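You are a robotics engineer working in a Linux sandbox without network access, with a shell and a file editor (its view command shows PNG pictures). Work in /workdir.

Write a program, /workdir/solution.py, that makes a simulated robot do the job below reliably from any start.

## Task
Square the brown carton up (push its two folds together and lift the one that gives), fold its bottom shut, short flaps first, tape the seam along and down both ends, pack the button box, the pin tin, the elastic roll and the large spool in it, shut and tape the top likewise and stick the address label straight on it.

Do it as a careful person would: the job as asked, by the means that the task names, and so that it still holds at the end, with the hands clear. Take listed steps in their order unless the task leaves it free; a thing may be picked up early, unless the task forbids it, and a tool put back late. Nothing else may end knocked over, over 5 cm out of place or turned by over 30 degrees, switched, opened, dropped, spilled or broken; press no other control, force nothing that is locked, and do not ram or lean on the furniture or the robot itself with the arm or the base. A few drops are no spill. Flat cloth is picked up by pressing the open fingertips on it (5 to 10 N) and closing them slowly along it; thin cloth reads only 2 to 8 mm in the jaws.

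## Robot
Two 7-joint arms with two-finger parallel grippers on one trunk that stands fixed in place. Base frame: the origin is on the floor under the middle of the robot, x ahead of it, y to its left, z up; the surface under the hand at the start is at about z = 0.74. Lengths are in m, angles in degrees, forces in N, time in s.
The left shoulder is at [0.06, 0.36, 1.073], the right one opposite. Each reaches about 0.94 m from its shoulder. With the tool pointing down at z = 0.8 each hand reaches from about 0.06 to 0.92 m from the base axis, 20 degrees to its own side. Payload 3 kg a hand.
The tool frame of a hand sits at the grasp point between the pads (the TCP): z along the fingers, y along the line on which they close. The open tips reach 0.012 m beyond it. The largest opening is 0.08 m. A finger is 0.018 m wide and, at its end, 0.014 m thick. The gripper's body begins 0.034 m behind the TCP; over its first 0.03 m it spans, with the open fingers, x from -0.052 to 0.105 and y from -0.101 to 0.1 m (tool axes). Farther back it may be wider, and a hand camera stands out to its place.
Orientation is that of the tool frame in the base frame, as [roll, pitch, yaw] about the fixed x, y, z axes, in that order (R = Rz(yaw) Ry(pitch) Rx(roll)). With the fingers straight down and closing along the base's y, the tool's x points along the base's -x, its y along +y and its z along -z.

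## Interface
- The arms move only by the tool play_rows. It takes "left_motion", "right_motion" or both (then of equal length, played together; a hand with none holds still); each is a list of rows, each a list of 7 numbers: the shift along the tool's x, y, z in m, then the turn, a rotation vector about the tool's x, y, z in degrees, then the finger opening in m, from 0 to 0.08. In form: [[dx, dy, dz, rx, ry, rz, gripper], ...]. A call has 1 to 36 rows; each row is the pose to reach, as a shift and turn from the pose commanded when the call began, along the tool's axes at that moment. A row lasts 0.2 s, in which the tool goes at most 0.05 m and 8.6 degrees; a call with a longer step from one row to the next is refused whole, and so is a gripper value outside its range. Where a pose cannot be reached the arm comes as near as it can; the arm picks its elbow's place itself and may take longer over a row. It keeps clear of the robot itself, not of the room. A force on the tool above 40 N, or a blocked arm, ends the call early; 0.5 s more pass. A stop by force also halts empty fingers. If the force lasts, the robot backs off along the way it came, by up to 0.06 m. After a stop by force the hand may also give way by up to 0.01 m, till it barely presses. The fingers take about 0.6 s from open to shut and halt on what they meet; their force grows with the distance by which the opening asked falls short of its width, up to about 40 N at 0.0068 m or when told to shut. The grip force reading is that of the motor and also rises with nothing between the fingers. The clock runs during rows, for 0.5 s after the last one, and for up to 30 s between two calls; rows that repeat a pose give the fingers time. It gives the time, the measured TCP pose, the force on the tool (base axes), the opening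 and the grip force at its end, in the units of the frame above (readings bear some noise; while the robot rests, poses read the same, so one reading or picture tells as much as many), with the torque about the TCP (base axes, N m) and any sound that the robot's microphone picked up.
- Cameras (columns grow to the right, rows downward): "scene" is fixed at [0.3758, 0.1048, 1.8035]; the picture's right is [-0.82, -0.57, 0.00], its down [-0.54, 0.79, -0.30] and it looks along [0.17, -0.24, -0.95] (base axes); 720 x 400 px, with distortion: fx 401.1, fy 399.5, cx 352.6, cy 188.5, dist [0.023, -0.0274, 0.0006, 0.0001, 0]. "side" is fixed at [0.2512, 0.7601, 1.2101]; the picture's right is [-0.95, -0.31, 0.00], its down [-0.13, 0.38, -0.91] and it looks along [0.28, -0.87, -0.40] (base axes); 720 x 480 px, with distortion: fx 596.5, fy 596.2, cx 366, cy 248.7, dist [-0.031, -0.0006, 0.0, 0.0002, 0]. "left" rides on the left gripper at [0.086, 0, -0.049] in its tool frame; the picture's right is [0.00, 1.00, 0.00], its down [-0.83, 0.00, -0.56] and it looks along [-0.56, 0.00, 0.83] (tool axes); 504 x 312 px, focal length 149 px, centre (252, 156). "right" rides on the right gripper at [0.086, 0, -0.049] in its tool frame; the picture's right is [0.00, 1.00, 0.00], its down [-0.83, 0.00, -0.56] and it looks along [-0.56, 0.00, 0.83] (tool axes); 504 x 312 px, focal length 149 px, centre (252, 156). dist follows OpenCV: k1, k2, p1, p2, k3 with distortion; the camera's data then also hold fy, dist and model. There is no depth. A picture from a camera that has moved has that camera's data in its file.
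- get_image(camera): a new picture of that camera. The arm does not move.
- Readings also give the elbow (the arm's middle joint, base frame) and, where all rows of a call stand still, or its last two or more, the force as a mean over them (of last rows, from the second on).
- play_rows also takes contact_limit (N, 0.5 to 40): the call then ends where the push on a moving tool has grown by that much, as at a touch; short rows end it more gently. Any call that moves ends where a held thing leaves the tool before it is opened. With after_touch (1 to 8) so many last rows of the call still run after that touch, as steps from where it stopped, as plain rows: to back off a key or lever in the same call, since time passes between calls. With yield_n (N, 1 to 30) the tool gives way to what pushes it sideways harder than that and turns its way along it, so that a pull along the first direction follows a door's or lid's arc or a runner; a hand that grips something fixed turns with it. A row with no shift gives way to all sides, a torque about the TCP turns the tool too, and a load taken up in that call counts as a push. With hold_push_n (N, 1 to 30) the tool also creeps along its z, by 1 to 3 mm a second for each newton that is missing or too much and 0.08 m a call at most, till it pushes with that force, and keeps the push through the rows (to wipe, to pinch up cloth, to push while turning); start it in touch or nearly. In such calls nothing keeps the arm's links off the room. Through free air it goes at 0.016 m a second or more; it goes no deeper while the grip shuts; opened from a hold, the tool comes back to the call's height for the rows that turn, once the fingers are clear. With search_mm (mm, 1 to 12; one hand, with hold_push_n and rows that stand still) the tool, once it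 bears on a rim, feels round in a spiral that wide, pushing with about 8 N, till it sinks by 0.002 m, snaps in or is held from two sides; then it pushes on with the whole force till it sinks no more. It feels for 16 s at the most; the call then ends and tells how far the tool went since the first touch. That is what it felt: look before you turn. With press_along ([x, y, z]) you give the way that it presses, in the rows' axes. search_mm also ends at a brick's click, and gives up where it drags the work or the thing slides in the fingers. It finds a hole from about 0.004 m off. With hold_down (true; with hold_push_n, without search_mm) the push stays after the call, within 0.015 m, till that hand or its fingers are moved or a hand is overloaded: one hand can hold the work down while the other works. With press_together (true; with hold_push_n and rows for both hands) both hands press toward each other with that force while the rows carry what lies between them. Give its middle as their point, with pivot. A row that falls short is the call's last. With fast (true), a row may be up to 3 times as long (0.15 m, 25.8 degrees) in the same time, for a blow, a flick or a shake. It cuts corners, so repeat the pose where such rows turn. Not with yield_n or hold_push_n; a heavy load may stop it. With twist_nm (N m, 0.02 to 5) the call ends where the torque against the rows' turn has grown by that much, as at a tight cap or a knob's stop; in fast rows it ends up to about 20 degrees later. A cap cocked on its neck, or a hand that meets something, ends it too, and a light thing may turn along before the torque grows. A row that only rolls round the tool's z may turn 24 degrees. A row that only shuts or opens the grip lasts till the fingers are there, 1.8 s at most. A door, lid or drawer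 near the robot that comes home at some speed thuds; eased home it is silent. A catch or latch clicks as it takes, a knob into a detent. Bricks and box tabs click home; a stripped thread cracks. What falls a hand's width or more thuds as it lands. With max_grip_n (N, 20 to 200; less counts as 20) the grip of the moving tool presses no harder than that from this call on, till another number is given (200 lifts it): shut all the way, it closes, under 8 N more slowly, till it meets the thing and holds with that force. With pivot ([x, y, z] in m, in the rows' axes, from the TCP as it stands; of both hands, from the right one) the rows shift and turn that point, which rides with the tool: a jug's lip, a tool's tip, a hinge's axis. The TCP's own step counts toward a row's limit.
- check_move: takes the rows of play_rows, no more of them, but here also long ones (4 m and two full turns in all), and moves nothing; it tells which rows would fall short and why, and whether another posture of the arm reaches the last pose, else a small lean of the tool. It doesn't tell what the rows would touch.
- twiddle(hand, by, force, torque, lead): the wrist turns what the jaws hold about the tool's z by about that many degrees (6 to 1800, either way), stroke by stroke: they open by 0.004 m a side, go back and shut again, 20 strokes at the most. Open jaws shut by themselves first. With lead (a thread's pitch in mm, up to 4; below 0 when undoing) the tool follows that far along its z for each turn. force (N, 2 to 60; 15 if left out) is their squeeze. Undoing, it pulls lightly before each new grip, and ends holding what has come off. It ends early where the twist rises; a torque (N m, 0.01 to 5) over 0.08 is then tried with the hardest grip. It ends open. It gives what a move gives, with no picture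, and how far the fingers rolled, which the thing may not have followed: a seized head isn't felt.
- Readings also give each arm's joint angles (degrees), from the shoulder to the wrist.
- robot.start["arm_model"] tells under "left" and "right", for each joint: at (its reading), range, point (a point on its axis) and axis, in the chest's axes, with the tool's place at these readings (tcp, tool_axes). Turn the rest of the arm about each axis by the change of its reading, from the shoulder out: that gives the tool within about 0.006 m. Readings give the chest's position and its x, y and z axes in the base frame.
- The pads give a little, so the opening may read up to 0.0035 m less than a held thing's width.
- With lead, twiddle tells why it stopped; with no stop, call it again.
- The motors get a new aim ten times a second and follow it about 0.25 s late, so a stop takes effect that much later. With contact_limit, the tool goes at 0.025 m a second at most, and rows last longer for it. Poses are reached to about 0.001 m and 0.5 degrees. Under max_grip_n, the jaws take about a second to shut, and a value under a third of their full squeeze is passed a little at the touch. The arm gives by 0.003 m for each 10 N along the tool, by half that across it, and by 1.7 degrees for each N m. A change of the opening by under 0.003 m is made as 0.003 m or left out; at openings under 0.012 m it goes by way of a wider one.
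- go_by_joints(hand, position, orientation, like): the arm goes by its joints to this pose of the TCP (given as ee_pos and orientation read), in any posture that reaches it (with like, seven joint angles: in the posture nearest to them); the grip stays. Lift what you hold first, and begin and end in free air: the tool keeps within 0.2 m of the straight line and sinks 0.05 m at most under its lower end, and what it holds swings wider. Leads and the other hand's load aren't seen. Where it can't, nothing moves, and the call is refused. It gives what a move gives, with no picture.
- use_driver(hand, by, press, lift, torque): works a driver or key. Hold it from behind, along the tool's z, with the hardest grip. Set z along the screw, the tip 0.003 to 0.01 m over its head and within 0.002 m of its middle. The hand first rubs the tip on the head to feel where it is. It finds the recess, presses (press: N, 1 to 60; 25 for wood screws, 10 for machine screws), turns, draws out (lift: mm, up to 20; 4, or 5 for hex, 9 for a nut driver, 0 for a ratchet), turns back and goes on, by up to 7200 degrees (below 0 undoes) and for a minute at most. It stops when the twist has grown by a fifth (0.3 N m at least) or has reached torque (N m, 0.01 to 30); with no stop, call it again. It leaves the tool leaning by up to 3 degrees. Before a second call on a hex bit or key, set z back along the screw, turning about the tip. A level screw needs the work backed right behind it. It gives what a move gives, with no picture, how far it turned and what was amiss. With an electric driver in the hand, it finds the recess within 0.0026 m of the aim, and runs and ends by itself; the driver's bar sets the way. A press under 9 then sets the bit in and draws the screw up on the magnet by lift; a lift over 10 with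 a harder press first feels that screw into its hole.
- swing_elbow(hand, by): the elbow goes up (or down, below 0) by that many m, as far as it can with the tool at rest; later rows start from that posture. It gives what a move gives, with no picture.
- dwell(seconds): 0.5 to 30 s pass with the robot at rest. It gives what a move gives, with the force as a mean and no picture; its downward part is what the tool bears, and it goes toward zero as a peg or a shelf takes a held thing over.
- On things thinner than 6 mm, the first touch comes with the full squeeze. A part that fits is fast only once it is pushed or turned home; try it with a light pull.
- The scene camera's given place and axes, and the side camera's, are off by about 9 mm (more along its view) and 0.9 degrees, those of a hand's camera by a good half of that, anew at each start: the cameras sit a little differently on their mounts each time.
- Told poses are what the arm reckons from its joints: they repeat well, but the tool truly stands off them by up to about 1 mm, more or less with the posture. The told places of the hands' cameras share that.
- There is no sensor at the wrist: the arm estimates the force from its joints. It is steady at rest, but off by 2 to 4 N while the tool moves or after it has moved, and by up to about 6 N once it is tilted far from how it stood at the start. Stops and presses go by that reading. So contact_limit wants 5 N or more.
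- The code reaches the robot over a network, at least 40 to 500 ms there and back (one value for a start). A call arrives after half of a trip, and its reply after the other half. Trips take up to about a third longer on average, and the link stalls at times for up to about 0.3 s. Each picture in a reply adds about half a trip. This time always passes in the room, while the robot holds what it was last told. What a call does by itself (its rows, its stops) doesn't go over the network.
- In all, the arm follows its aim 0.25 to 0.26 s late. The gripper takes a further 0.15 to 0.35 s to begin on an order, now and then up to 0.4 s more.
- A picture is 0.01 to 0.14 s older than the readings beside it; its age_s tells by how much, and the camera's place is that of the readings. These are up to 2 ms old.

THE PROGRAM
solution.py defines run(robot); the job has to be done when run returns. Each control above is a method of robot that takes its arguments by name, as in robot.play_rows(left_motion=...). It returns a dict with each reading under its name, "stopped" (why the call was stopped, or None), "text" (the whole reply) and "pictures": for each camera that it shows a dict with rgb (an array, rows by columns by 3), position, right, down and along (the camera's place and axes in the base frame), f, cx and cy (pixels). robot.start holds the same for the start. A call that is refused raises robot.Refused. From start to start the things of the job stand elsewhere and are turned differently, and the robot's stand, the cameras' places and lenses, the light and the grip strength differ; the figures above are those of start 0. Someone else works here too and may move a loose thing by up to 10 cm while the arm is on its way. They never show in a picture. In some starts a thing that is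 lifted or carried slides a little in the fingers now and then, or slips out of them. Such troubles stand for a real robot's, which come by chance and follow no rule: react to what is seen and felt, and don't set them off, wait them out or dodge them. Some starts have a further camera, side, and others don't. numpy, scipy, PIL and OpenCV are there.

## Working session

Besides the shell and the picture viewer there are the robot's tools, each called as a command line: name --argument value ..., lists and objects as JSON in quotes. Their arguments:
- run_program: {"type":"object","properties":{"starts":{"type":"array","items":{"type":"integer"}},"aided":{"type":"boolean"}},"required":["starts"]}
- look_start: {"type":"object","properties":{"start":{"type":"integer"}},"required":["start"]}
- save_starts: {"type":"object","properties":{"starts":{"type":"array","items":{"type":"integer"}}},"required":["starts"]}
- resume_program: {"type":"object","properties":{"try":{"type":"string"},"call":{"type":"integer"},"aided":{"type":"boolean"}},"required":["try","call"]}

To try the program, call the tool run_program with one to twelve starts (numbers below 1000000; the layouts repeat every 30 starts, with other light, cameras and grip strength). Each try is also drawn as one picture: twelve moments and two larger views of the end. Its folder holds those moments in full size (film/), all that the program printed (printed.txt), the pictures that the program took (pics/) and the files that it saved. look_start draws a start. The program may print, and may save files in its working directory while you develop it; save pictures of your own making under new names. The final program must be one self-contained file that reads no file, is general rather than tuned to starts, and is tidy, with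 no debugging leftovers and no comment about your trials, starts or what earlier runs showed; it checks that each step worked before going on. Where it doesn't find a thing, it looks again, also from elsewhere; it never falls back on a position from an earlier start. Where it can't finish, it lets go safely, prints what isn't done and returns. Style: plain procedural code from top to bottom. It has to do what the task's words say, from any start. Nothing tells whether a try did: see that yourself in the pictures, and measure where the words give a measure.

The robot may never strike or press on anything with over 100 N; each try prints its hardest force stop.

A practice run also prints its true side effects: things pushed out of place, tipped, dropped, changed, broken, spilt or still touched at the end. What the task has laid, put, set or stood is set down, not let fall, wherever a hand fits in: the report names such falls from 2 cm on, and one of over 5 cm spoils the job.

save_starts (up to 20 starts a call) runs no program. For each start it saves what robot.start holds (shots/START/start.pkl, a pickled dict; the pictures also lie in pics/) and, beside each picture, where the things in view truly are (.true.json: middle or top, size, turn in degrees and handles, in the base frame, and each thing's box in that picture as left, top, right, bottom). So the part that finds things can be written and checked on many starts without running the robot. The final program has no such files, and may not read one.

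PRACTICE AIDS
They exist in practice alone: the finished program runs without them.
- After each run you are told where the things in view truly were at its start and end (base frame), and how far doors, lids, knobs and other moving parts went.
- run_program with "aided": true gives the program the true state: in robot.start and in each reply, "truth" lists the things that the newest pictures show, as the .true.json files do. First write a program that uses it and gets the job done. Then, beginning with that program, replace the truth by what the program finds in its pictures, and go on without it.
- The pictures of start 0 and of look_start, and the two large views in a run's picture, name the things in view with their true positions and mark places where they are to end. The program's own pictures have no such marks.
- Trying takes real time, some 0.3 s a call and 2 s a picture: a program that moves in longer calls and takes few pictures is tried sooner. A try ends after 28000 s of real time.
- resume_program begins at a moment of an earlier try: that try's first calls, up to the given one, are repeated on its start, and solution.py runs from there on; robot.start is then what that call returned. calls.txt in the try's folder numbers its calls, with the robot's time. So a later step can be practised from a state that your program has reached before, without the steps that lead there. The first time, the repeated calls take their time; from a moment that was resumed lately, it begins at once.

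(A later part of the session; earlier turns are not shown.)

```bash
cd /workdir && cat src/20_vision.py src/30_things.py
```

```text
# ---------------------------------------------------------------- seeing

# A view holds maps of how much each pixel looks like an edge of some direction or like some colour.
# A model is an array with a row for each point: its place, the way of its edge, its map and its weight.
EDGE_MAPS = 12
MOUNT, MOUNT_AXES = vec(0.086, 0, -0.049), frame(vec(-0.562, 0, 0.827), Y)
COLOURS = ("card", "wood", "red", "orange", "blue", "yellow", "white", "dark")


def camera(view):
    """The true place and axes of the camera that took the view."""
    error = S["mount"][view["hand"]]
    return view["origin"] + view["axes"] @ error[:3], view["axes"] @ Rotation.from_rotvec(error[3:]).as_matrix()


def project(view, points):
    origin, axes = camera(view)
    q = (points - origin) @ axes
    pixels = view["centre"] + view["focal"] * q[..., :2] / np.maximum(q[..., 2:], 1e-3)
    return pixels.clip(-999, 1999).astype(np.float32)


def sample(image, pixels, outside=0.0):
    flat = pixels.reshape(-1, pixels.shape[-2], 2)
    values = cv2.remap(image, flat, None, cv2.INTER_LINEAR, borderValue=(outside,) * 3)
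    return values.reshape(pixels.shape[:-1] + image.shape[2:])


def corners(xs, ys, zs):
    return np.array([[x, y, z] for x in xs for y in ys for z in zs], float)


def free_pixels(view):
    """1 where the hand's own fingers and body do not hide the room."""
    p, R = view["tool"]
    half = view["opening"] / 2
    parts = [corners((-0.03, 0.03), (-0.1, 0.1), (-0.033, -0.06))]
    for side in (1, -1):
        parts.append(np.r_[corners((-0.012, 0.012), (side * (half - 0.002), side * (half + 0.017)), (0.015, -0.01)),
                           corners((-0.014, 0.014), (side * half, side * (half + 0.031)), (-0.035,))])
    free = np.ones(view["rgb"].shape[:2], np.float32)
    for part in parts:
        cv2.fillConvexPoly(free, cv2.convexHull(project(view, p + part @ R.T).astype(np.int32)), 0)
    return free


def tones(rgb):
    """Brightness, redness and yellowness, as logarithms."""
    red, green, blue = np.moveaxis(np.log(rgb + 4), -1, 0)
    return np.stack([green, red - green, green - blue], -1)


def edge_maps(rgb):
    level = cv2.GaussianBlur(rgb, (0, 0), 4) + 12
    slopes = [cv2.Sobel(rgb, -1, i, 1 - i, scale=1 / 8) / level for i in (1, 0)]
    slopes = [s @ np.float32([[0.3, 2, 0], [0.4, -2, 1.5], [0.3, 0, -1.5]]) for s in slopes]
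    angles = np.arange(EDGE_MAPS) * np.pi / EDGE_MAPS
    across = np.array([np.linalg.norm(slopes[1] * np.cos(a) - slopes[0] * np.sin(a), axis=2) for a in angles])
    strength = np.maximum(across - 0.7 * np.roll(across, EDGE_MAPS // 2, 0) - 0.005, 0)
    return strength / (strength + 0.06)


def colour_maps(tone):
    """From -1 to 1 for each of COLOURS; tone is taken relative to the table's."""
    light, red, yellow = np.moveaxis(tone, -1, 0)
    warm = red + yellow
    card = np.minimum.reduce([(warm - 0.1) / 0.1, (0.45 - red) / 0.1, (0.55 - yellow) / 0.1, (light + 1.7) / 0.3])
    wood = np.minimum.reduce([(0.09 - warm) / 0.05, (warm + 0.17) / 0.05, (0.08 - abs(red)) / 0.03, (light + 0.9) / 0.2])
    maps = [card, wood,
            np.minimum((red - 0.68) / 0.15, (0.35 - yellow) / 0.15),
            np.minimum.reduce([(yellow - 0.45) / 0.15, (red - 0.16) / 0.08, (0.75 - red) / 0.1]),
            np.minimum((-0.62 - warm) / 0.15, (light + 1.3) / 0.3),
            np.minimum.reduce([(yellow - 0.35) / 0.15, (0.2 - red) / 0.08, (light + 0.8) / 0.2]),
            np.minimum.reduce([(-0.15 - warm) / 0.07, (warm + 0.55) / 0.1, (light + 0.15) / 0.2]),
            (-0.75 - light) / 0.3]
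    return np.clip(maps, -1, 1)


def table_tone(view, tone):
    """The table's tone: that of the well lit, warm parts of the plane before the robot, away from the carton."""
    free, edge = view["free"].copy(), S.get("edge", 0.45)
    if "carton" in S:
        body = placed(corners((0.11, -0.11), (0.09, -0.09), (0, 0.18)), S["carton"])
        cv2.fillConvexPoly(free, cv2.convexHull(project(view, body).astype(np.int32)), 0)
    pixels = project(view, corners(edge + np.linspace(0, 0.42, 50), np.linspace(-0.7, 0.4, 110), (TABLE,)))
    clear = sample(free, pixels) > 0.99
    seen = sample(tone, pixels)[clear] if clear.sum() > 100 else tone.reshape(-1, 3)
    seen = seen[seen[:, 1] + seen[:, 2] > np.percentile(seen[:, 1] + seen[:, 2], 20)]
    light = seen[seen[:, 0] >= np.percentile(seen[:, 0], 65)]
    return np.median(light, 0) - vec(0.05, 0, 0)


def make_view(hand, picture, opening):
    rgb = cv2.GaussianBlur(picture["rgb"].astype(np.float32), (0, 0), 0.6)
    origin, axes = np.array(picture["position"]), np.array([picture[k] for k in ("right", "down", "along")]).T
    view = {"hand": hand, "rgb": rgb, "opening": opening, "origin": origin, "axes": axes,
            "tool": (origin - axes @ MOUNT_AXES.T @ MOUNT, axes @ MOUNT_AXES.T),
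            "focal": picture["f"], "centre": vec(picture["cx"], picture["cy"])}
    view["free"] = free_pixels(view)
    tone = tones(cv2.GaussianBlur(rgb, (0, 0), 0.8))
    view["tone"] = (tone - table_tone(view, tone)).astype(np.float32)
    view["maps"] = np.concatenate([edge_maps(rgb), colour_maps(view["tone"])]).astype(np.float32)
    return view


def look(hand):
    picture = S["robot"].get_image(camera=hand)["pictures"][hand]
    return make_view(hand, picture, width(hand))


def edges(*points, closed=False, spacing=0.005):
    """The part of a model that expects an edge along a line through these points."""
    points = np.array(points + points[:1] * closed, float)
    rows = []
        count = max(1, round(np.linalg.norm(b - a) / spacing))
        rows += [np.r_[a + (b - a) * (k + 0.5) / count, unit(b - a), -1, 1] for k in range(count)]
    return np.array(rows)


def patch(points, colour, weight=1.0):
    """The part of a model that expects a colour at these points, or any other if the weight is below 0."""
    return np.array([np.r_[p, X, EDGE_MAPS + COLOURS.index(colour), weight / len(points)] for p in points])


def rectangle(half_x, half_y, z):
    return corners((half_x, -half_x), (half_y, -half_y), (z,))[[0, 1, 3, 2]]


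def circle(radius, z, count=24):
    return np.array([at(radius * heading(360 * k / count), z) for k in range(count)])


def placed(points, pose):
    """Points over the table in a thing's own axes, in the base frame; pose is x, y and yaw."""
    return points @ rot(Z, pose[2]).T + at(pose, TABLE)


def hidden(points, origin, faces):
    """Which points lie behind one of the rectangular faces, seen from origin."""
    covered = np.zeros(len(points), bool)
    rays = points - origin
    for face in faces:
        a, b = face[1] - face[0], face[3] - face[0]
        normal = unit(np.cross(a, b))
        share = (face[0] - origin) @ normal / (rays @ normal + 1e-12)
        hit = origin + share[:, None] * rays - face[0]
        covered |= ((share > 0) & ((1 - share) * abs(rays @ normal) > 0.001)
                    & (0 < hit @ a) & (hit @ a < a @ a) & (0 < hit @ b) & (hit @ b < b @ b))
    return covered


def in_sight(view, model, pose, faces):
    """The model's rows that its own faces do not hide, with places and ways in the base frame."""
    rows = np.c_[placed(model[:, :3], pose), model[:, 3:6] @ rot(Z, pose[2]).T, model[:, 6:]]
    keep = ~hidden(rows[:, :3], camera(view)[0], [placed(face, pose) for face in faces])
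    return rows[keep], keep


def on_maps(view, rows, pixels):
    """What the rows' maps show at these pixels, and how far each pixel is in sight."""
    du, dv = (project(view, rows[:, :3] + 0.002 * rows[:, 3:6]) - project(view, rows[:, :3])).T
    layer = np.where(rows[:, 6] < 0, np.round(np.arctan2(dv, du) / np.pi * EDGE_MAPS) % EDGE_MAPS, rows[:, 6])
    height, breadth = view["free"].shape
    seen = sample(view["free"], pixels)
    stacked = pixels + np.c_[0 * layer, layer * height].astype(np.float32)
    return sample(view["maps"].reshape(-1, breadth), stacked) * seen, seen


def scores(views, thing, pose, shifts=np.zeros((1, 3))):
    """How well a thing, a model with its faces, fits the views at each of the shifts from a pose."""
    total, weight = 0, 0.1 * abs(thing[0][:, 7]).sum()
    for view in views:
        rows, _ = in_sight(view, thing[0], pose, thing[1])
        if len(rows):
            values, seen = on_maps(view, rows, project(view, rows[:, :3] + shifts[:, None]))
            total, weight = total + values @ rows[:, 7], weight + seen @ abs(rows[:, 7])
    return total / weight + np.zeros(len(shifts))


def search(views, thing, pose, spans, step, turn):
    """The pose that fits best within spans (in x, y and yaw) of the given one, and its score."""
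    xs, ys, turns = (size * np.arange(-round(span / size), round(span / size) + 1)
                     for span, size in zip(spans, (step, step, turn)))
    shifts = corners(xs, ys, (0,))
    table = np.array([scores(views, thing, pose + t * Z, shifts) for t in turns])
    i, j = np.unravel_index(table.argmax(), table.shape)
    return pose + shifts[j] + turns[i] * Z, table[i, j]


def nearest_edges(view, rows, span):
    """For each row the pixel of the best edge within span pixels of it, that edge's normal and its strength."""
    pixels = project(view, rows[:, :3])
    du, dv = (project(view, rows[:, :3] + 0.002 * rows[:, 3:6]) - pixels).T
    normals = np.c_[-dv, du] / (np.hypot(du, dv)[:, None] + 1e-6)
    offsets = np.arange(-span - 1.5, span + 1.6, 0.25, dtype=np.float32)[:, None]
    values, seen = on_maps(view, rows, pixels + offsets[..., None] * normals)
    best = (values * np.exp(-0.3 * (offsets / span) ** 2) * (abs(offsets) <= span)).argmax(0)
    peak = values[best, np.arange(len(rows))]
    share = np.maximum(values - 0.8 * peak, 0) * (abs(offsets - offsets[best, 0]) <= 1.5) + 1e-9
    offset = (share * offsets).sum(0) / share.sum(0)
    return pixels + offset[:, None] * normals, normals, np.clip(3 * peak - 0.6, 0, 1) * (seen.min(0) > 0.99)


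def refine(views, things, poses, pad_views=()):
    """Fits the things' poses to the edges by least squares, and the mounts of the cameras that took pad_views."""
    hands = [view["hand"] for view in pad_views]
    units = np.r_[[0.005, 0.005, 0.005, 0.005, 0.005, 0.005] * len(hands), [0.02, 0.02, 20] * len(things)]
    values = np.r_[[v for hand in hands for v in S["mount"][hand]], np.ravel(poses)] / units
    prior = np.r_[np.zeros(6 * len(hands)), values[6 * len(hands):]]

    def apply(values):
        S["mount"].update(zip(hands, (values * units)[:6 * len(hands)].reshape(-1, 6)))
        return (values * units)[6 * len(hands):].reshape(-1, 3)

    def residuals(values):
        now = apply(values)
        return np.concatenate([values - prior] + [
            ((project(view, points if i is None else placed(points, now[i])) - pixels) * normals).sum(1) * strength
            for view, i, points, pixels, normals, strength in pairs])

    for span in (3, 2, 1.5):
        pairs = []
        for view in pad_views:
            rows = pad_rows(view)
            rows = rows[rows[:, 6] < 0]
            pairs.append((view, None, rows[:, :3], *nearest_edges(unmasked(view), rows, span)))
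        for i, ((model, faces), pose) in enumerate(zip(things, apply(values))):
            model = model[model[:, 6] < 0]
            for view in views:
                rows, keep = in_sight(view, model, pose, faces)
                if len(rows):
                    pairs.append((view, i, model[keep, :3], *nearest_edges(view, rows, span)))
        values = least_squares(residuals, values, loss="soft_l1", f_scale=0.4, diff_step=None, max_nfev=12,
                               jac=lambda v: np.array([(residuals(v + d) - residuals(v - d)) / 0.04
                                                       for d in 0.02 * np.eye(len(v))]).T).x
    return apply(values)


def fit(views, thing, pose, span, turn):
    """Moves a thing to where it fits best near the given pose. Returns that pose and its score."""
    size = abs(thing[0][:, :2]).max()
    for step in (span / 8, span / 24):
        pose, _ = search(views, thing, pose, (span, span, turn), step, np.degrees(step / size))
        span, turn = 1.5 * step, min(turn, np.degrees(1.5 * step / size))
    pose = refine(views, [thing], [pose])[0]
    return pose, scores(views, thing, pose)[0]


def pad_rows(view):
    """The model of the dark finger pads, in the base frame."""
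    parts = []
    for side in (1, -1):
        inner, outer, finger = side * (view["opening"] / 2 + vec(0.0015, 0.0087, 0.0137))
        parts += [edges((0.0088, inner, 0.0076), (0.0088, outer, 0.0076), (0.0088, outer, -0.0065),
                        (-0.0088, outer, -0.0065), (-0.0088, inner, -0.0065), spacing=0.002),
                  edges((0.0088, finger, 0.0076), (0.0088, finger, -0.0025), spacing=0.002),
                  patch(corners((0.007,), np.linspace(inner, outer, 5)[1:-1], (0.005, 0, -0.005)), "dark", 5)]
    model, (p, R) = np.vstack(parts), view["tool"]
    return np.c_[p + model[:, :3] @ R.T, model[:, 3:6] @ R.T, model[:, 6:]]


def unmasked(view):
    return dict(view, free=np.ones_like(view["free"]))


def find_pads(views):
    """Finds roughly how a hand's camera truly sits, from where its pictures show the finger pads."""
    shifts = corners(*[np.arange(-0.018, 0.0181, 0.0012)] * 3)
    total = 0
    for view in views:
        rows = pad_rows(view)
        pixels = project(view, rows[:, :3] - (shifts @ view["axes"].T)[:, None])
        total += on_maps(unmasked(view), rows, pixels)[0] @ rows[:, 7]
    S["mount"][views[0]["hand"]][:3] += shifts[total.argmax()]
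    for view in views:
        view["free"] = free_pixels(view)
# ---------------------------------------------------------------- what the things look like

BOARD, LABEL_HEIGHT = 0.008, 0.075           # over the table
LABEL_LONG, LABEL_SHORT = 0.114, 0.076
HUB = vec(0.035, 0.008, 0)                   # of the gun's roll, from the gun's middle, the roller lying ahead


def grid(half_x, half_y, z, count=4):
    return corners(np.linspace(-half_x, half_x, count), np.linspace(-half_y, half_y, count), (z,))


def rim(half_x, half_y, z, count=5):
    return np.array([p for p in grid(half_x, half_y, z, count) if abs(p[0]) == half_x or abs(p[1]) == half_y])


def sides(low, high):
    """The faces between two rectangles that lie one over the other."""
    return [np.array([low[k - 1], low[k], high[k], high[k - 1]]) for k in range(4)]


def on_face(face):
    shares = (0.08, 0.36, 0.64, 0.92)
    return np.array([face[0] + a * (face[1] - face[0]) + b * (face[3] - face[0]) for a in shares for b in shares])


def slab(half_x, half_y, z, colour, margin):
    return np.vstack([edges(*rectangle(half_x, half_y, z), closed=True, spacing=(half_x + half_y) / 14),
                      patch(grid(half_x - margin, half_y - margin, z), colour, 30),
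                      patch(rim(half_x + margin, half_y + margin, z), colour, -30)])


def block(half_x, half_y, foot, top, colour):
    low, high = rectangle(half_x, half_y, foot), rectangle(half_x, half_y, top)
    model = np.vstack([edges(*high, closed=True), edges(*low, closed=True),
                       patch(grid(half_x - 0.004, half_y - 0.004, top), colour, 40),
                       patch(rim(half_x + 0.005, half_y + 0.005, top), colour, -20),
                       patch(rim(half_x + 0.005, half_y + 0.005, foot), colour, -20)])
    return model, [high] + sides(low, high)


def reel(radius, top):
    return np.vstack([edges(*circle(radius, top), closed=True), patch(circle(radius - 0.005, top, 12), "white", 15),
                      patch(circle(radius + 0.005, top, 12), "white", -15)]), []


def tape_gun():
    handle, roller = vec(-0.087, -0.0172, 0), vec(0.143, -0.051, 0)
    return np.vstack([edges(*(HUB + circle(0.0355, 0.054)), closed=True),
                      edges(*(handle + rectangle(0.064, 0.0105, 0.037))[[0, 3, 2, 1]], spacing=0.008),
                      patch(HUB + circle(0.028, 0.054, 12), "red", 20),
                      patch(HUB + circle(0.045, 0.054, 12), "orange", 20),
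                      patch(handle + grid(0.05, 0.005, 0.037), "red", 20),
                      patch(roller + circle(0.004, 0.054, 4), "dark", 10)]), []


def label_on_feeder():
    feeder = corners(np.linspace(-0.014, 0.066, 4), (0.049, -0.049), (LABEL_HEIGHT,))
    return np.vstack([slab(LABEL_LONG / 2, LABEL_SHORT / 2, LABEL_HEIGHT, "white", 0.005), patch(feeder, "dark", 20)]), []


def table_edge():
    ys = np.linspace(-0.35, 0.35, 20)
    return np.vstack([edges((0, -0.35, 0), (0, 0.35, 0), spacing=0.01), patch(corners((0.01,), ys, (0,)), "wood", 10),
                      patch(corners((-0.01,), ys, (0,)), "wood", -10)]), []


def flap(height, way, angle):
    """The face of the flap on the side way of a standing carton, turned in by angle."""
    half = vec(HALF_LONG, HALF_SHORT, 0)
    hinge, side = way * half + (height - 0.004 * abs(way[0])) * Z, np.cross(Z, way) * (half - 0.0055)
    out = FLAP * rot(side, -angle) @ Z
    return np.array([hinge - side, hinge + side, hinge + side + out, hinge - side + out])


def carton(height, long, short):
    """The standing carton, its long and short flaps turned in by these angles."""
    half = HALF_LONG + CARD / 2, HALF_SHORT + CARD / 2
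    low, high = rectangle(*half, 0), rectangle(*half, height - 0.004)
    walls = sides(low, high)
    flaps = [flap(height, side * way, angle) for way, angle in ((Y, long), (X, short)) for side in (1, -1)]
    parts = [edges(*low, closed=True), patch(rim(half[0] + 0.008, half[1] + 0.008, 0, 7), "card", -60),
             patch(np.vstack([on_face(wall) for wall in walls]), "card", 80)]
    parts += [edges(a, b) for a, b in zip(low, high)]
    if long == 90:
        top = height + CARD / 2
        parts += [edges(*rectangle(HALF_LONG - 0.0055, HALF_SHORT, top), closed=True),
                  edges((0.02 - HALF_LONG, 0, top), (HALF_LONG - 0.01, 0, top)),
                  patch(grid(HALF_LONG - 0.008, HALF_SHORT - 0.008, top), "card", 40)]
    return np.vstack(parts), walls + flaps


def tube(angle):
    """The opened carton lying on a long wall, its open ends ahead and behind, its short walls raised by angle."""
    length, breadth = WALL / 2 + FLAP, HALF_LONG + CARD / 2
    up = rot(X, -angle) @ -Y * (2 * HALF_SHORT + CARD)
    low = rectangle(length, breadth, 0) - up * Y / 2
    high = low + up
    faces = [high, low[[0, 3, 3, 0]] + np.outer((0, 0, 1, 1), up), low[[1, 2, 2, 1]] + np.outer((0, 0, 1, 1), up)]
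    parts = [edges(*low, closed=True), edges(*high, closed=True)] + [edges(a, b) for a, b in zip(low, high)]
    parts += [patch(np.vstack([on_face(face) for face in faces]), "card", 100),
              patch(rim(length + 0.01, breadth + 0.01, 0, 7) - up * Y / 2, "card", -60)]
    return np.vstack(parts), faces


THINGS = {"flat carton": (slab(WALL / 2 + FLAP, 0.17, 0.008, "card", 0.008), []),
          "tape gun": tape_gun(),
          "label": label_on_feeder(),
          "board": (slab(0.1, 0.085, BOARD, "card", 0.007), []),
          "button box": block(0.035, 0.024, BOARD, BOARD + 0.024, "blue"),
          "pin tin": block(0.03, 0.022, BOARD, BOARD + 0.02, "yellow"),
          "elastic roll": reel(0.027, BOARD + 0.024),
          "large spool": reel(0.02, BOARD + 0.056)}


def find(views, thing, pose, spans):
    """Searches widely by colour alone, then fits the edges. Returns the pose and its score."""
    model, faces = thing
    size = abs(model[:, :2]).max()
    step = 0.004 + size / 20
    pose, _ = search(views, (model[model[:, 6] >= 0], faces), pose, spans, step, np.degrees(step / size))
    return fit(views, thing, pose, 3 * step, min(spans[2], np.degrees(2 * step / size)))
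```

```bash
cd /workdir && cat src/40_finding.py src/50_carton.py
```

```text
# ---------------------------------------------------------------- finding

ITEMS = ("button box", "pin tin", "elastic roll", "large spool")
GOOD = 0.35                      # a thing counts as found from this score on

# Where each thing is searched for at first: a pose, and the spans in x, y and yaw around it.
AREAS = {"flat carton": (vec(0.6, -0.2, 15), (0.22, 0.25, 90)), "tape gun": (vec(0.6, -0.5, 0), (0.22, 0.2, 60)),
         "label": (vec(0.7, 0.07, 0), (0.22, 0.22, 60)), "board": (vec(0.55, 0.12, 0), (0.2, 0.24, 90))}


def look_from(left, right):
    move(left=left, right=right)
    return [look(hand) for hand in HANDS]


def overview(x, y):
    """Pictures from both hands, the cameras pointing straight down on either side of a place."""
    return look_from(*[(vec(x, y + 0.2 * side, 1.05), rot(Y, 33) @ down(0), 0.08) for side in (1, -1)])


def spans_of(name, distance, turn):
    return distance, distance, 0 if name in ("elastic roll", "large spool") else turn


def survey():
    """Finds the table's edge and all things, and with them how the hands' cameras truly sit."""
    views = look_from((vec(0.42, 0.15, 1.1), down(0)), (vec(0.42, -0.35, 1.1), down(0))) + overview(0.62, -0.1)
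    for hand in HANDS:
        find_pads([view for view in views if view["hand"] == hand])
    S["edge"] = search(views, table_edge(), vec(0.4, -0.15, 0), (0.16, 0, 0), 0.002, 1)[0][0]
    elsewhere = [(0.55, 0.05), (0.7, -0.3)]
    for name, thing in THINGS.items():
        pose, spans = AREAS.get(name) or (S["board"], spans_of(name, 0.13, 90))
        S[name], score = find(views, thing, pose, spans)
        while score < GOOD and elsewhere:
            views += overview(*elsewhere.pop(0))
            S[name], score = find(views, thing, pose, spans)
        if score < GOOD:
            raise Trouble(f"the {name} is not to be seen")
    views += look_from((at(S["board"], 0.98), down(-90)), gun_rest_pose(0.2))
    views += look_from((at(S["board"], 1.0), down(0)), (at(S["flat carton"] - 0.08 * Y, 0.98), down(90)))
    hub = edges(*circle(0.0355, 0.054), closed=True), []
    names = [name for name in THINGS if name != "tape gun"]
    poses = refine(views, [THINGS[name] for name in names] + [hub],
                   [S[name] for name in names] + [at(placed(HUB, S["tape gun"]), 0)], views[:2])
    S.update(zip(names, poses))
    S["carton"] = S["flat carton"]


def plan_places():
    """Chooses where the carton lies, is turned over and is taped, between the gun and the things on the left."""
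    edge, right = S["edge"], placed(HUB, S["tape gun"])[1] + 0.055
    left = min(placed(rectangle(0.1, 0.085, 0), S["board"])[:, 1].min(),
               placed(rectangle(0.06, 0.059, 0) + 0.026 * X, S["label"])[:, 1].min())

    def between(low, high):
        return float(np.clip(-0.2, low, high)) if low <= high else (low + high) / 2

    S["left limit"] = left
    S["flat spot"] = vec(edge + 0.105, between(right + 0.19, left - 0.215), 0)
    S["spot"] = vec(max(edge + 0.115, 0.46), between(right + 0.15, left - 0.24), 0)
    S["tape spot"] = vec(0.58 + 0.45 * (edge - 0.395), between(right + 0.13, left - 0.19), 0)


def rest_pose(hand):
    """Clear of the carton, with the camera turned to it."""
    x, y, _ = S["carton"]
    return vec(np.clip(x - 0.04, 0.42, 0.56), y + SIDE[hand] * 0.34, 1.08), rot(X, -SIDE[hand] * 20) @ down(0)


def rest(*hands):
    hands = [hand for hand in hands if np.linalg.norm(place_of(hand) - rest_pose(hand)[0]) > 0.04
             or angle_between(turn_of(hand), rest_pose(hand)[1]) > 5]
    if hands:
        move(**{hand: [(at(place_of(hand), max(place_of(hand)[2], 1.05)), None), (rest_pose(hand)[0], None, 0.08)]
                for hand in hands}, may_stop=True)
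    for hand in hands:
        reach(hand, *rest_pose(hand))


def spot_carton(views, thing, span=0.024):
    """The carton's pose and score: near where it should be, else anywhere around."""
    near = fit(views, thing, S["carton"], span, 8)
    if near[1] > GOOD + 0.12:
        return near
    far = find(views, thing, S["carton"], (0.14, 0.14, 45))
    return far if far[1] > near[1] + 0.05 else near


def see_carton(thing):
    """Updates the carton's pose from both cameras, the hands standing back. Returns the views."""
    rest(*HANDS)
    views = [look(hand) for hand in HANDS]
    pose, score = spot_carton(views, thing)
    if score < GOOD:
        views = look_from(*[(place_of(hand) + vec(-0.08, -0.08 * SIDE[hand], 0.05), None) for hand in HANDS])
        pose, score = spot_carton(views, thing)
    if score < GOOD:
        raise Trouble("the carton does not look as it should")
    S["carton"] = pose
    return views


def flap_angles(views, height, long, short, pair):
    """How far the long (pair is Y) or short (X) flaps are turned in, judged by their free edges."""
    faces, found = carton(height, long, short)[1], []
    for way in (pair, -pair):
        others = [face for face in faces if not np.allclose(face[0], flap(height, way, 0)[0])]
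        angles = np.arange(-110, 120, 2)
        fits = [scores(views, (edges(*face[[1, 2, 3, 0]]), others + [face]), S["carton"])[0]
                for face in (flap(height, way, angle) for angle in angles)]
        found.append(angles[np.argmax(fits)])
    return np.array(found)


def relative(points, pose):
    """The inverse of placed."""
    return (points - at(pose, TABLE)) @ rot(Z, pose[2])


def sunk(name):
    """How far an item stands below the board's top, which it may have left."""
    off_board = (abs(relative(at(S[name], 0), S["board"])[:2]) > (0.1, 0.085)).any()
    return BOARD * (name in ITEMS and off_board)


def as_it_lies(name):
    model, faces = THINGS[name]
    return np.c_[model[:, :3] - sunk(name) * Z, model[:, 3:]], [face - sunk(name) * Z for face in faces]


def look_around(hand, name):
    """Searches for a thing that is not where it was, from high over several places."""
    middle, views = vec(S["edge"] + 0.2, S[name][1], S[name][2]), []
    go(hand, at(place_of(hand), 1.0), opening=0.08)
    for dx, dy in ((-0.03, 0), (0.03, 0.14), (0.08, -0.14)):
        reach(hand, at(middle + vec(dx, dy * SIDE[hand], 0), 1.08), rot(Y, 30) @ down(0))
        views.append(look(hand))
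        if len(views) > 1:
            pose, score = find(views, THINGS[name], middle, spans_of(name, 0.3, 180))
            if score > GOOD + 0.1:
                S[name] = pose
                return
    raise Trouble(f"the {name} is not to be seen")


def close_in(hand, name, viewpoint, rises):
    """Comes down on a thing, looking at each of the rises, and starts anew wherever it is not as expected."""
    for _ in range(6):
        go(hand, at(place_of(hand), max(place_of(hand)[2], viewpoint(rises[0])[0][2])), opening=0.08)
        reach(hand, *viewpoint(rises[0]))
        for rise in rises:
            if rise != rises[0] and go(hand, *viewpoint(rise), step=0.03, may_stop=True):
                break
            pose, score = fit([look(hand)], as_it_lies(name), S[name], 0.016, spans_of(name, 0, 9)[2])
            if score < GOOD:
                look_around(hand, name)
                break
            change, S[name] = pose - S[name], at(pose, pose[2] if spans_of(name, 0, 1)[2] else 0)
            if np.hypot(*change[:2]) > 0.012 or abs(change[2]) > 7 * bool(spans_of(name, 0, 1)[2]) > 0:
                break
        else:
            return
    raise Trouble(f"the {name} does not stay where it is seen")
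# ---------------------------------------------------------------- the carton's shape

def drag_flat():
    """Slides the flat carton to its place, square to the robot, under the open right fingertips."""
    def grip_yaw():
        yaw = np.clip(0, -40 - min(turn(), 0), 120 - max(turn(), 0))
        return yaw + wrap(S["flat carton"][2] - yaw, 90)

    def turn():
        return -wrap(S["flat carton"][2] - 20, 180) - 20

    S["flat carton"] = S["carton"]
    close_in("right", "flat carton", lambda rise: (at(S["flat carton"], TABLE + rise), down(grip_yaw())), (0.2, 0.1))
    middle, goal, start_yaw = S["flat carton"], S["flat spot"], grip_yaw()
    go("right", at(middle, 0.775), down(start_yaw), step=0.02)
    touch("right", -0.022 * Z)
    low = place_of("right")[2] - 0.004
    go("right", at(middle, low), step=0.002, hold=1)
    move(right=[(at(middle + (goal - middle) * min(1, 1.6 * s), low), down(start_yaw + turn() * s))
                for s in np.linspace(0, 1, 9)[1:]], step=0.015, turn=4, hold=1)
    shift("right", 0.03 * Z, step=0.01)
    S["carton"] = goal


def square_up():
    """Pushes the two folds together, lifts the right one and bends the tube over so that it stays square."""
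    x, fold = S["carton"][0], S["carton"][1] + 0.171
    room = float(np.clip(fold - (S["left limit"] - 0.155), 0, 0.12))

    def stop(y, lean, z=0.0):
        R = rot(X, -lean) @ down(-90)
        tip = vec(x, y, TABLE + z + 0.0012 + 0.018 * np.sin(np.radians(lean)))
        return tip - R @ vec(-0.009, 0, TIP), R, 0.0

    def lifter(y, a, more=0.0, press=1.0):
        wall = rot(X, -a) @ -Y
        corner = vec(x, y - 0.202, TABLE + CARD) + 0.14 * wall
        squeeze = np.interp(a, (0, 5, 10, 17, 30, 45, 78, 100),
                            (0.012, 0.025 + more, 0.026 + more, 0.0205, 0.006, 0.003, 0.002, 0))
        load = np.interp(a, (55, 75, 105, 130), (0, 0.0045, 0.005, 0.002))
        R = rot(X, -np.interp(a, (32, 72), (8, 45))) @ down(90)
        contact = vec(-0.009, 0, TIP - np.interp(a, (0, 10, 45), (0.002, 0.0055, 0.012)))
        return corner + press * (squeeze * Y - load * wall) - R @ contact, R, 0.0

    def both_at(a, more=0.0):
        y = fold - room * np.interp(a, (36, 52), (0, 1))
        return {"left": stop(y, np.interp(a, (50, 64), (0, 27)), np.interp(a, (24, 34), (0, 0.003))),
                "right": lifter(y, a, more)}

    clear, R, _ = lifter(fold - 0.026, 0)
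    move(left=[stop(fold + 0.04, 0, 0.2), stop(fold + 0.012, 0, 0.03)],
         right=[(clear + 0.2 * Z, R, 0.0), (clear + 0.03 * Z, R)])
    for more in (0.0, 0.003, 0.005, None):
        move(left=stop(fold + 0.012, 0), right=(clear, R), step=0.008)
        if more is None:
            raise Trouble("the carton's folds do not give")
        both([both_at(0)], step=0.004, hold=1)
        both([both_at(a, more) for a in np.arange(1, 31, 1.5)], hold=2)
        if force("left")[1] - force("right")[1] < 32:
            break
        both([both_at(a) for a in (25, 20, 15, 10, 5, 0)])
    both([both_at(a) for a in np.arange(32, 79, 2)], step=0.009, turn=4, hold=1)
    fold -= room
    move(left=[stop(fold + 0.02, 27, 0.02), stop(fold + 0.05, 27, 0.12), stop(fold + 0.16, 0, 0.3)], step=0.03)
    move(right=[lifter(fold, a) for a in range(80, 135, 3)], hold=12, may_stop=True)
    move(right=[lifter(fold, a, press=-0.5) for a in range(126, 81, -4)]
         + [(lifter(fold, 82)[0] + vec(0, -0.02, 0.05), None)])
    S["carton"] = vec(x, fold - 0.11, 0)


def wall_hold(middle, yaw, reach, roll, offset):
    """Both hands' fingertips on two opposite walls, which face left and right of the heading yaw."""
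    across = heading(yaw + 90)
    up = rot(across, roll) @ Z
    poses = {}
    for hand in HANDS:
        outward = SIDE[hand] * across
        R = frame(-outward * np.cos(np.radians(14)) - up * np.sin(np.radians(14)), up)
        poses[hand] = (middle + offset + outward * reach - R @ vec(0.009, 0, TIP), R, 0.03)
    return poses


def tip_over(half_width, grip, roll, heights):
    """Lifts the carton between both hands and turns it a quarter forwards.

    grip is where the fingertips lie, ahead of and above the walls' middle; heights are those of
    that middle over the table before, during and after the turn.
    """
    def pose(p, height, heading_now, angle, gap):
        offset = rot(Z, heading_now) @ rot(Y, angle) @ vec(grip[0], 0, grip[1])
        return wall_hold(at(p, TABLE + height), heading_now, half_width + gap, roll + angle, offset)

    middle, yaw, goal, goal_yaw = S["carton"], S["carton"][2], S["spot"], 0
    before, during, after = heights
    squeeze = -0.005
    above = pose(middle, before + 0.17, yaw, 0, 0.05)
    both([{hand: (above[hand][0], rot(X, -SIDE[hand] * 50) @ down(0), 0.03) for hand in HANDS}]
         * bool(turn_of("left")[2, 2] < -0.8) + [above, pose(middle, before + 0.03, yaw, 0, 0.025)])
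    both([pose(middle, before, yaw, 0, 0.012)], step=0.02)
    both([pose(middle, before, yaw, 0, squeeze)], step=0.004, hold=1)
    both([pose(middle, before + 0.01, yaw, 0, squeeze)], step=0.005)
    both([pose(middle, during, yaw, 0, squeeze)]
         + [pose(middle + (goal - middle) * s, during, yaw + (goal_yaw - yaw) * s, 90 * s, squeeze)
            for s in np.linspace(0, 1, 16)[1:]]
         + [pose(goal, after + 0.008, goal_yaw, 90, squeeze)], step=0.02)
    both([pose(goal, after - 0.001, goal_yaw, 90, squeeze)], step=0.003, hold=1)
    both([pose(goal, after - 0.001, goal_yaw, 90, 0.012)], step=0.004)
    both([pose(goal, after + 0.02, goal_yaw, 90, 0.025), pose(goal, after + 0.14, goal_yaw, 90, 0.05)])
    S["carton"] = goal


def on_flap(hinge, outward, angle, radius, R, gap=0.0, opening=0.0):
    """The leading fingertip on the outer face of a flap that is turned in by angle, radius from its hinge."""
    s, c = np.sin(np.radians(angle)), np.cos(np.radians(angle))
    along, normal = Z * c - outward * s, outward * c + Z * s
    corners = fingertips(R, opening)
    leading = corners.mean(0) - np.sign(R[:, 1] @ outward) * opening / 2 * R[:, 1]
    return (hinge + along * (radius - leading @ along)
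            + normal * (CARD / 2 + gap - (corners @ normal).min()), R, opening)


def fold_short_flaps(height):
    """Folds in the two short flaps, on the left and the right, together, so that the carton stays put."""
    middle, yaw, hinge_height = S["carton"], S["carton"][2] - 90, TABLE + height - 0.004

    def pose(angle, gap=0.0, rise=0.0):
        poses = {}
        for hand in HANDS:
            outward = SIDE[hand] * heading(yaw + 90)
            R = rot(heading(yaw), -SIDE[hand] * 48) @ down(yaw)
            poses[hand] = on_flap(at(middle, hinge_height + rise) + outward * HALF_LONG, outward, angle, 0.045, R, gap)
        return poses

    both([pose(0, 0.04, 0.09), pose(0, 0.02)])
    both([pose(a) for a in np.linspace(0, 105, 16)], step=0.007, hold=5)
    both([pose(a) for a in np.linspace(105, 40, 7)] + [pose(30, 0.02, 0.03), pose(0, 0.04, 0.09)], step=0.02)


def holding_pose(height, along, across, direction, slope, rise):
    """The left fingertips, spread, on the carton's top; direction and slope tell how the hand points."""
    R = aim(S["carton"][2] + direction, slope)
    p = placed(vec(along, across, height + CARD / 2 + rise), S["carton"])
    return p - lowest_point(R, 0.06), R, 0.06


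def shut_long_flaps(height):
    """Folds in both long flaps and leaves the left hand astride the seam, holding them down."""
    middle, yaw, hinge_height = S["carton"], S["carton"][2], TABLE + height

    def pose(hand, angle, gap=0.0, rise=0.0):
        outward = SIDE[hand] * heading(yaw + 90)
        R = rot(heading(yaw), -SIDE[hand] * 55) @ down(yaw - SIDE[hand] * 90)
        hinge = at(middle, hinge_height + rise) + outward * HALF_SHORT + 0.025 * heading(yaw)
        return on_flap(hinge, outward, angle, 0.055, R, gap)

    def poses(*values):
        return {hand: pose(hand, *values) for hand in HANDS}

    def sweep(angle, gap=0.0, rise=0.0):
        hinge = at(middle, hinge_height + rise) + HALF_SHORT * heading(yaw + 90) - 0.066 * heading(yaw)
        return on_flap(hinge, heading(yaw + 90), angle, 0.05, aim(yaw - 47, 40), gap, 0.06)

    both([poses(0, 0.05, 0.09), poses(0, 0.03)])
    both([poses(a) for a in np.linspace(0, 96, 16)], step=0.007, hold=10)
    move(left=[pose("left", a) for a in (80, 60, 40, 20)] + [pose("left", 0, 0.05, 0.1)], step=0.02)
    reach("left", *sweep(0, 0.04, 0.1)[:2], (41, 34, -2, 111, 126, 19, -2))
    move(left=[sweep(10, 0.02, 0.02), sweep(20, 0.005)])
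    move(left=[sweep(a) for a in range(25, 90, 8)]
         + [holding_pose(height, -0.062, v, -47, 40, h) for v, h in ((0.03, 0.002), (0, 0.002), (0, -0.01))],
         step=0.007, hold=1)
    move(right=[pose("right", 90, 0.02), pose("right", 0, 0.05, 0.1)], step=0.02)


def crease_short_flaps(height):
    """Bends each short flap far in, between the right fingers astride its wall, so that it stays down."""
    middle, yaw, hinge_height = S["carton"], S["carton"][2] - 90, TABLE + height - 0.004
    across, R = heading(yaw + 90), down(yaw)
    for side in (1, -1):
        wall = middle + side * HALF_LONG * across - 0.036 * heading(yaw)
        astride, low = wall - side * 0.011 * across, hinge_height - 0.014
        go("right", at(astride, hinge_height + 0.065), R, 0.042)
        go("right", at(astride, low + 0.016), step=0.012)
        go("right", at(astride, low), step=0.005, hold=1)
        for inward, opening in ((0.013, 0.03), (0.007, 0.018)):
            go("right", at(wall - side * inward * across, low), opening=opening, hold=3, may_stop=True)
        wait(1.5)
        go("right", at(astride, low), opening=0.042, hold=3)
        go("right", at(astride, hinge_height + 0.065), step=0.02)


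def swing_round(height, goal):
    """Turns and slides the standing carton by a long flap."""
    def pose(share, rise):
        now = S["carton"] + (goal - S["carton"]) * share
        return placed(vec(0, HALF_SHORT, height + FLAP - 0.014 + rise), now), down(now[2])

    go("right", *pose(0, 0.06), 0.05)
    go("right", *pose(0, 0), step=0.02)
    go("right", opening=0.0, hold=4)
    if not 0.001 < width("right") < 0.008:
        raise Trouble("the long flap is not between the fingers")
    move(right=[pose(s, 0.001) for s in np.linspace(0, 1, 16)] + [pose(1, 0)], step=0.012, hold=2)
    go("right", opening=0.04, hold=3)
    go("right", *pose(1, 0.06))
    S["carton"] = goal
```

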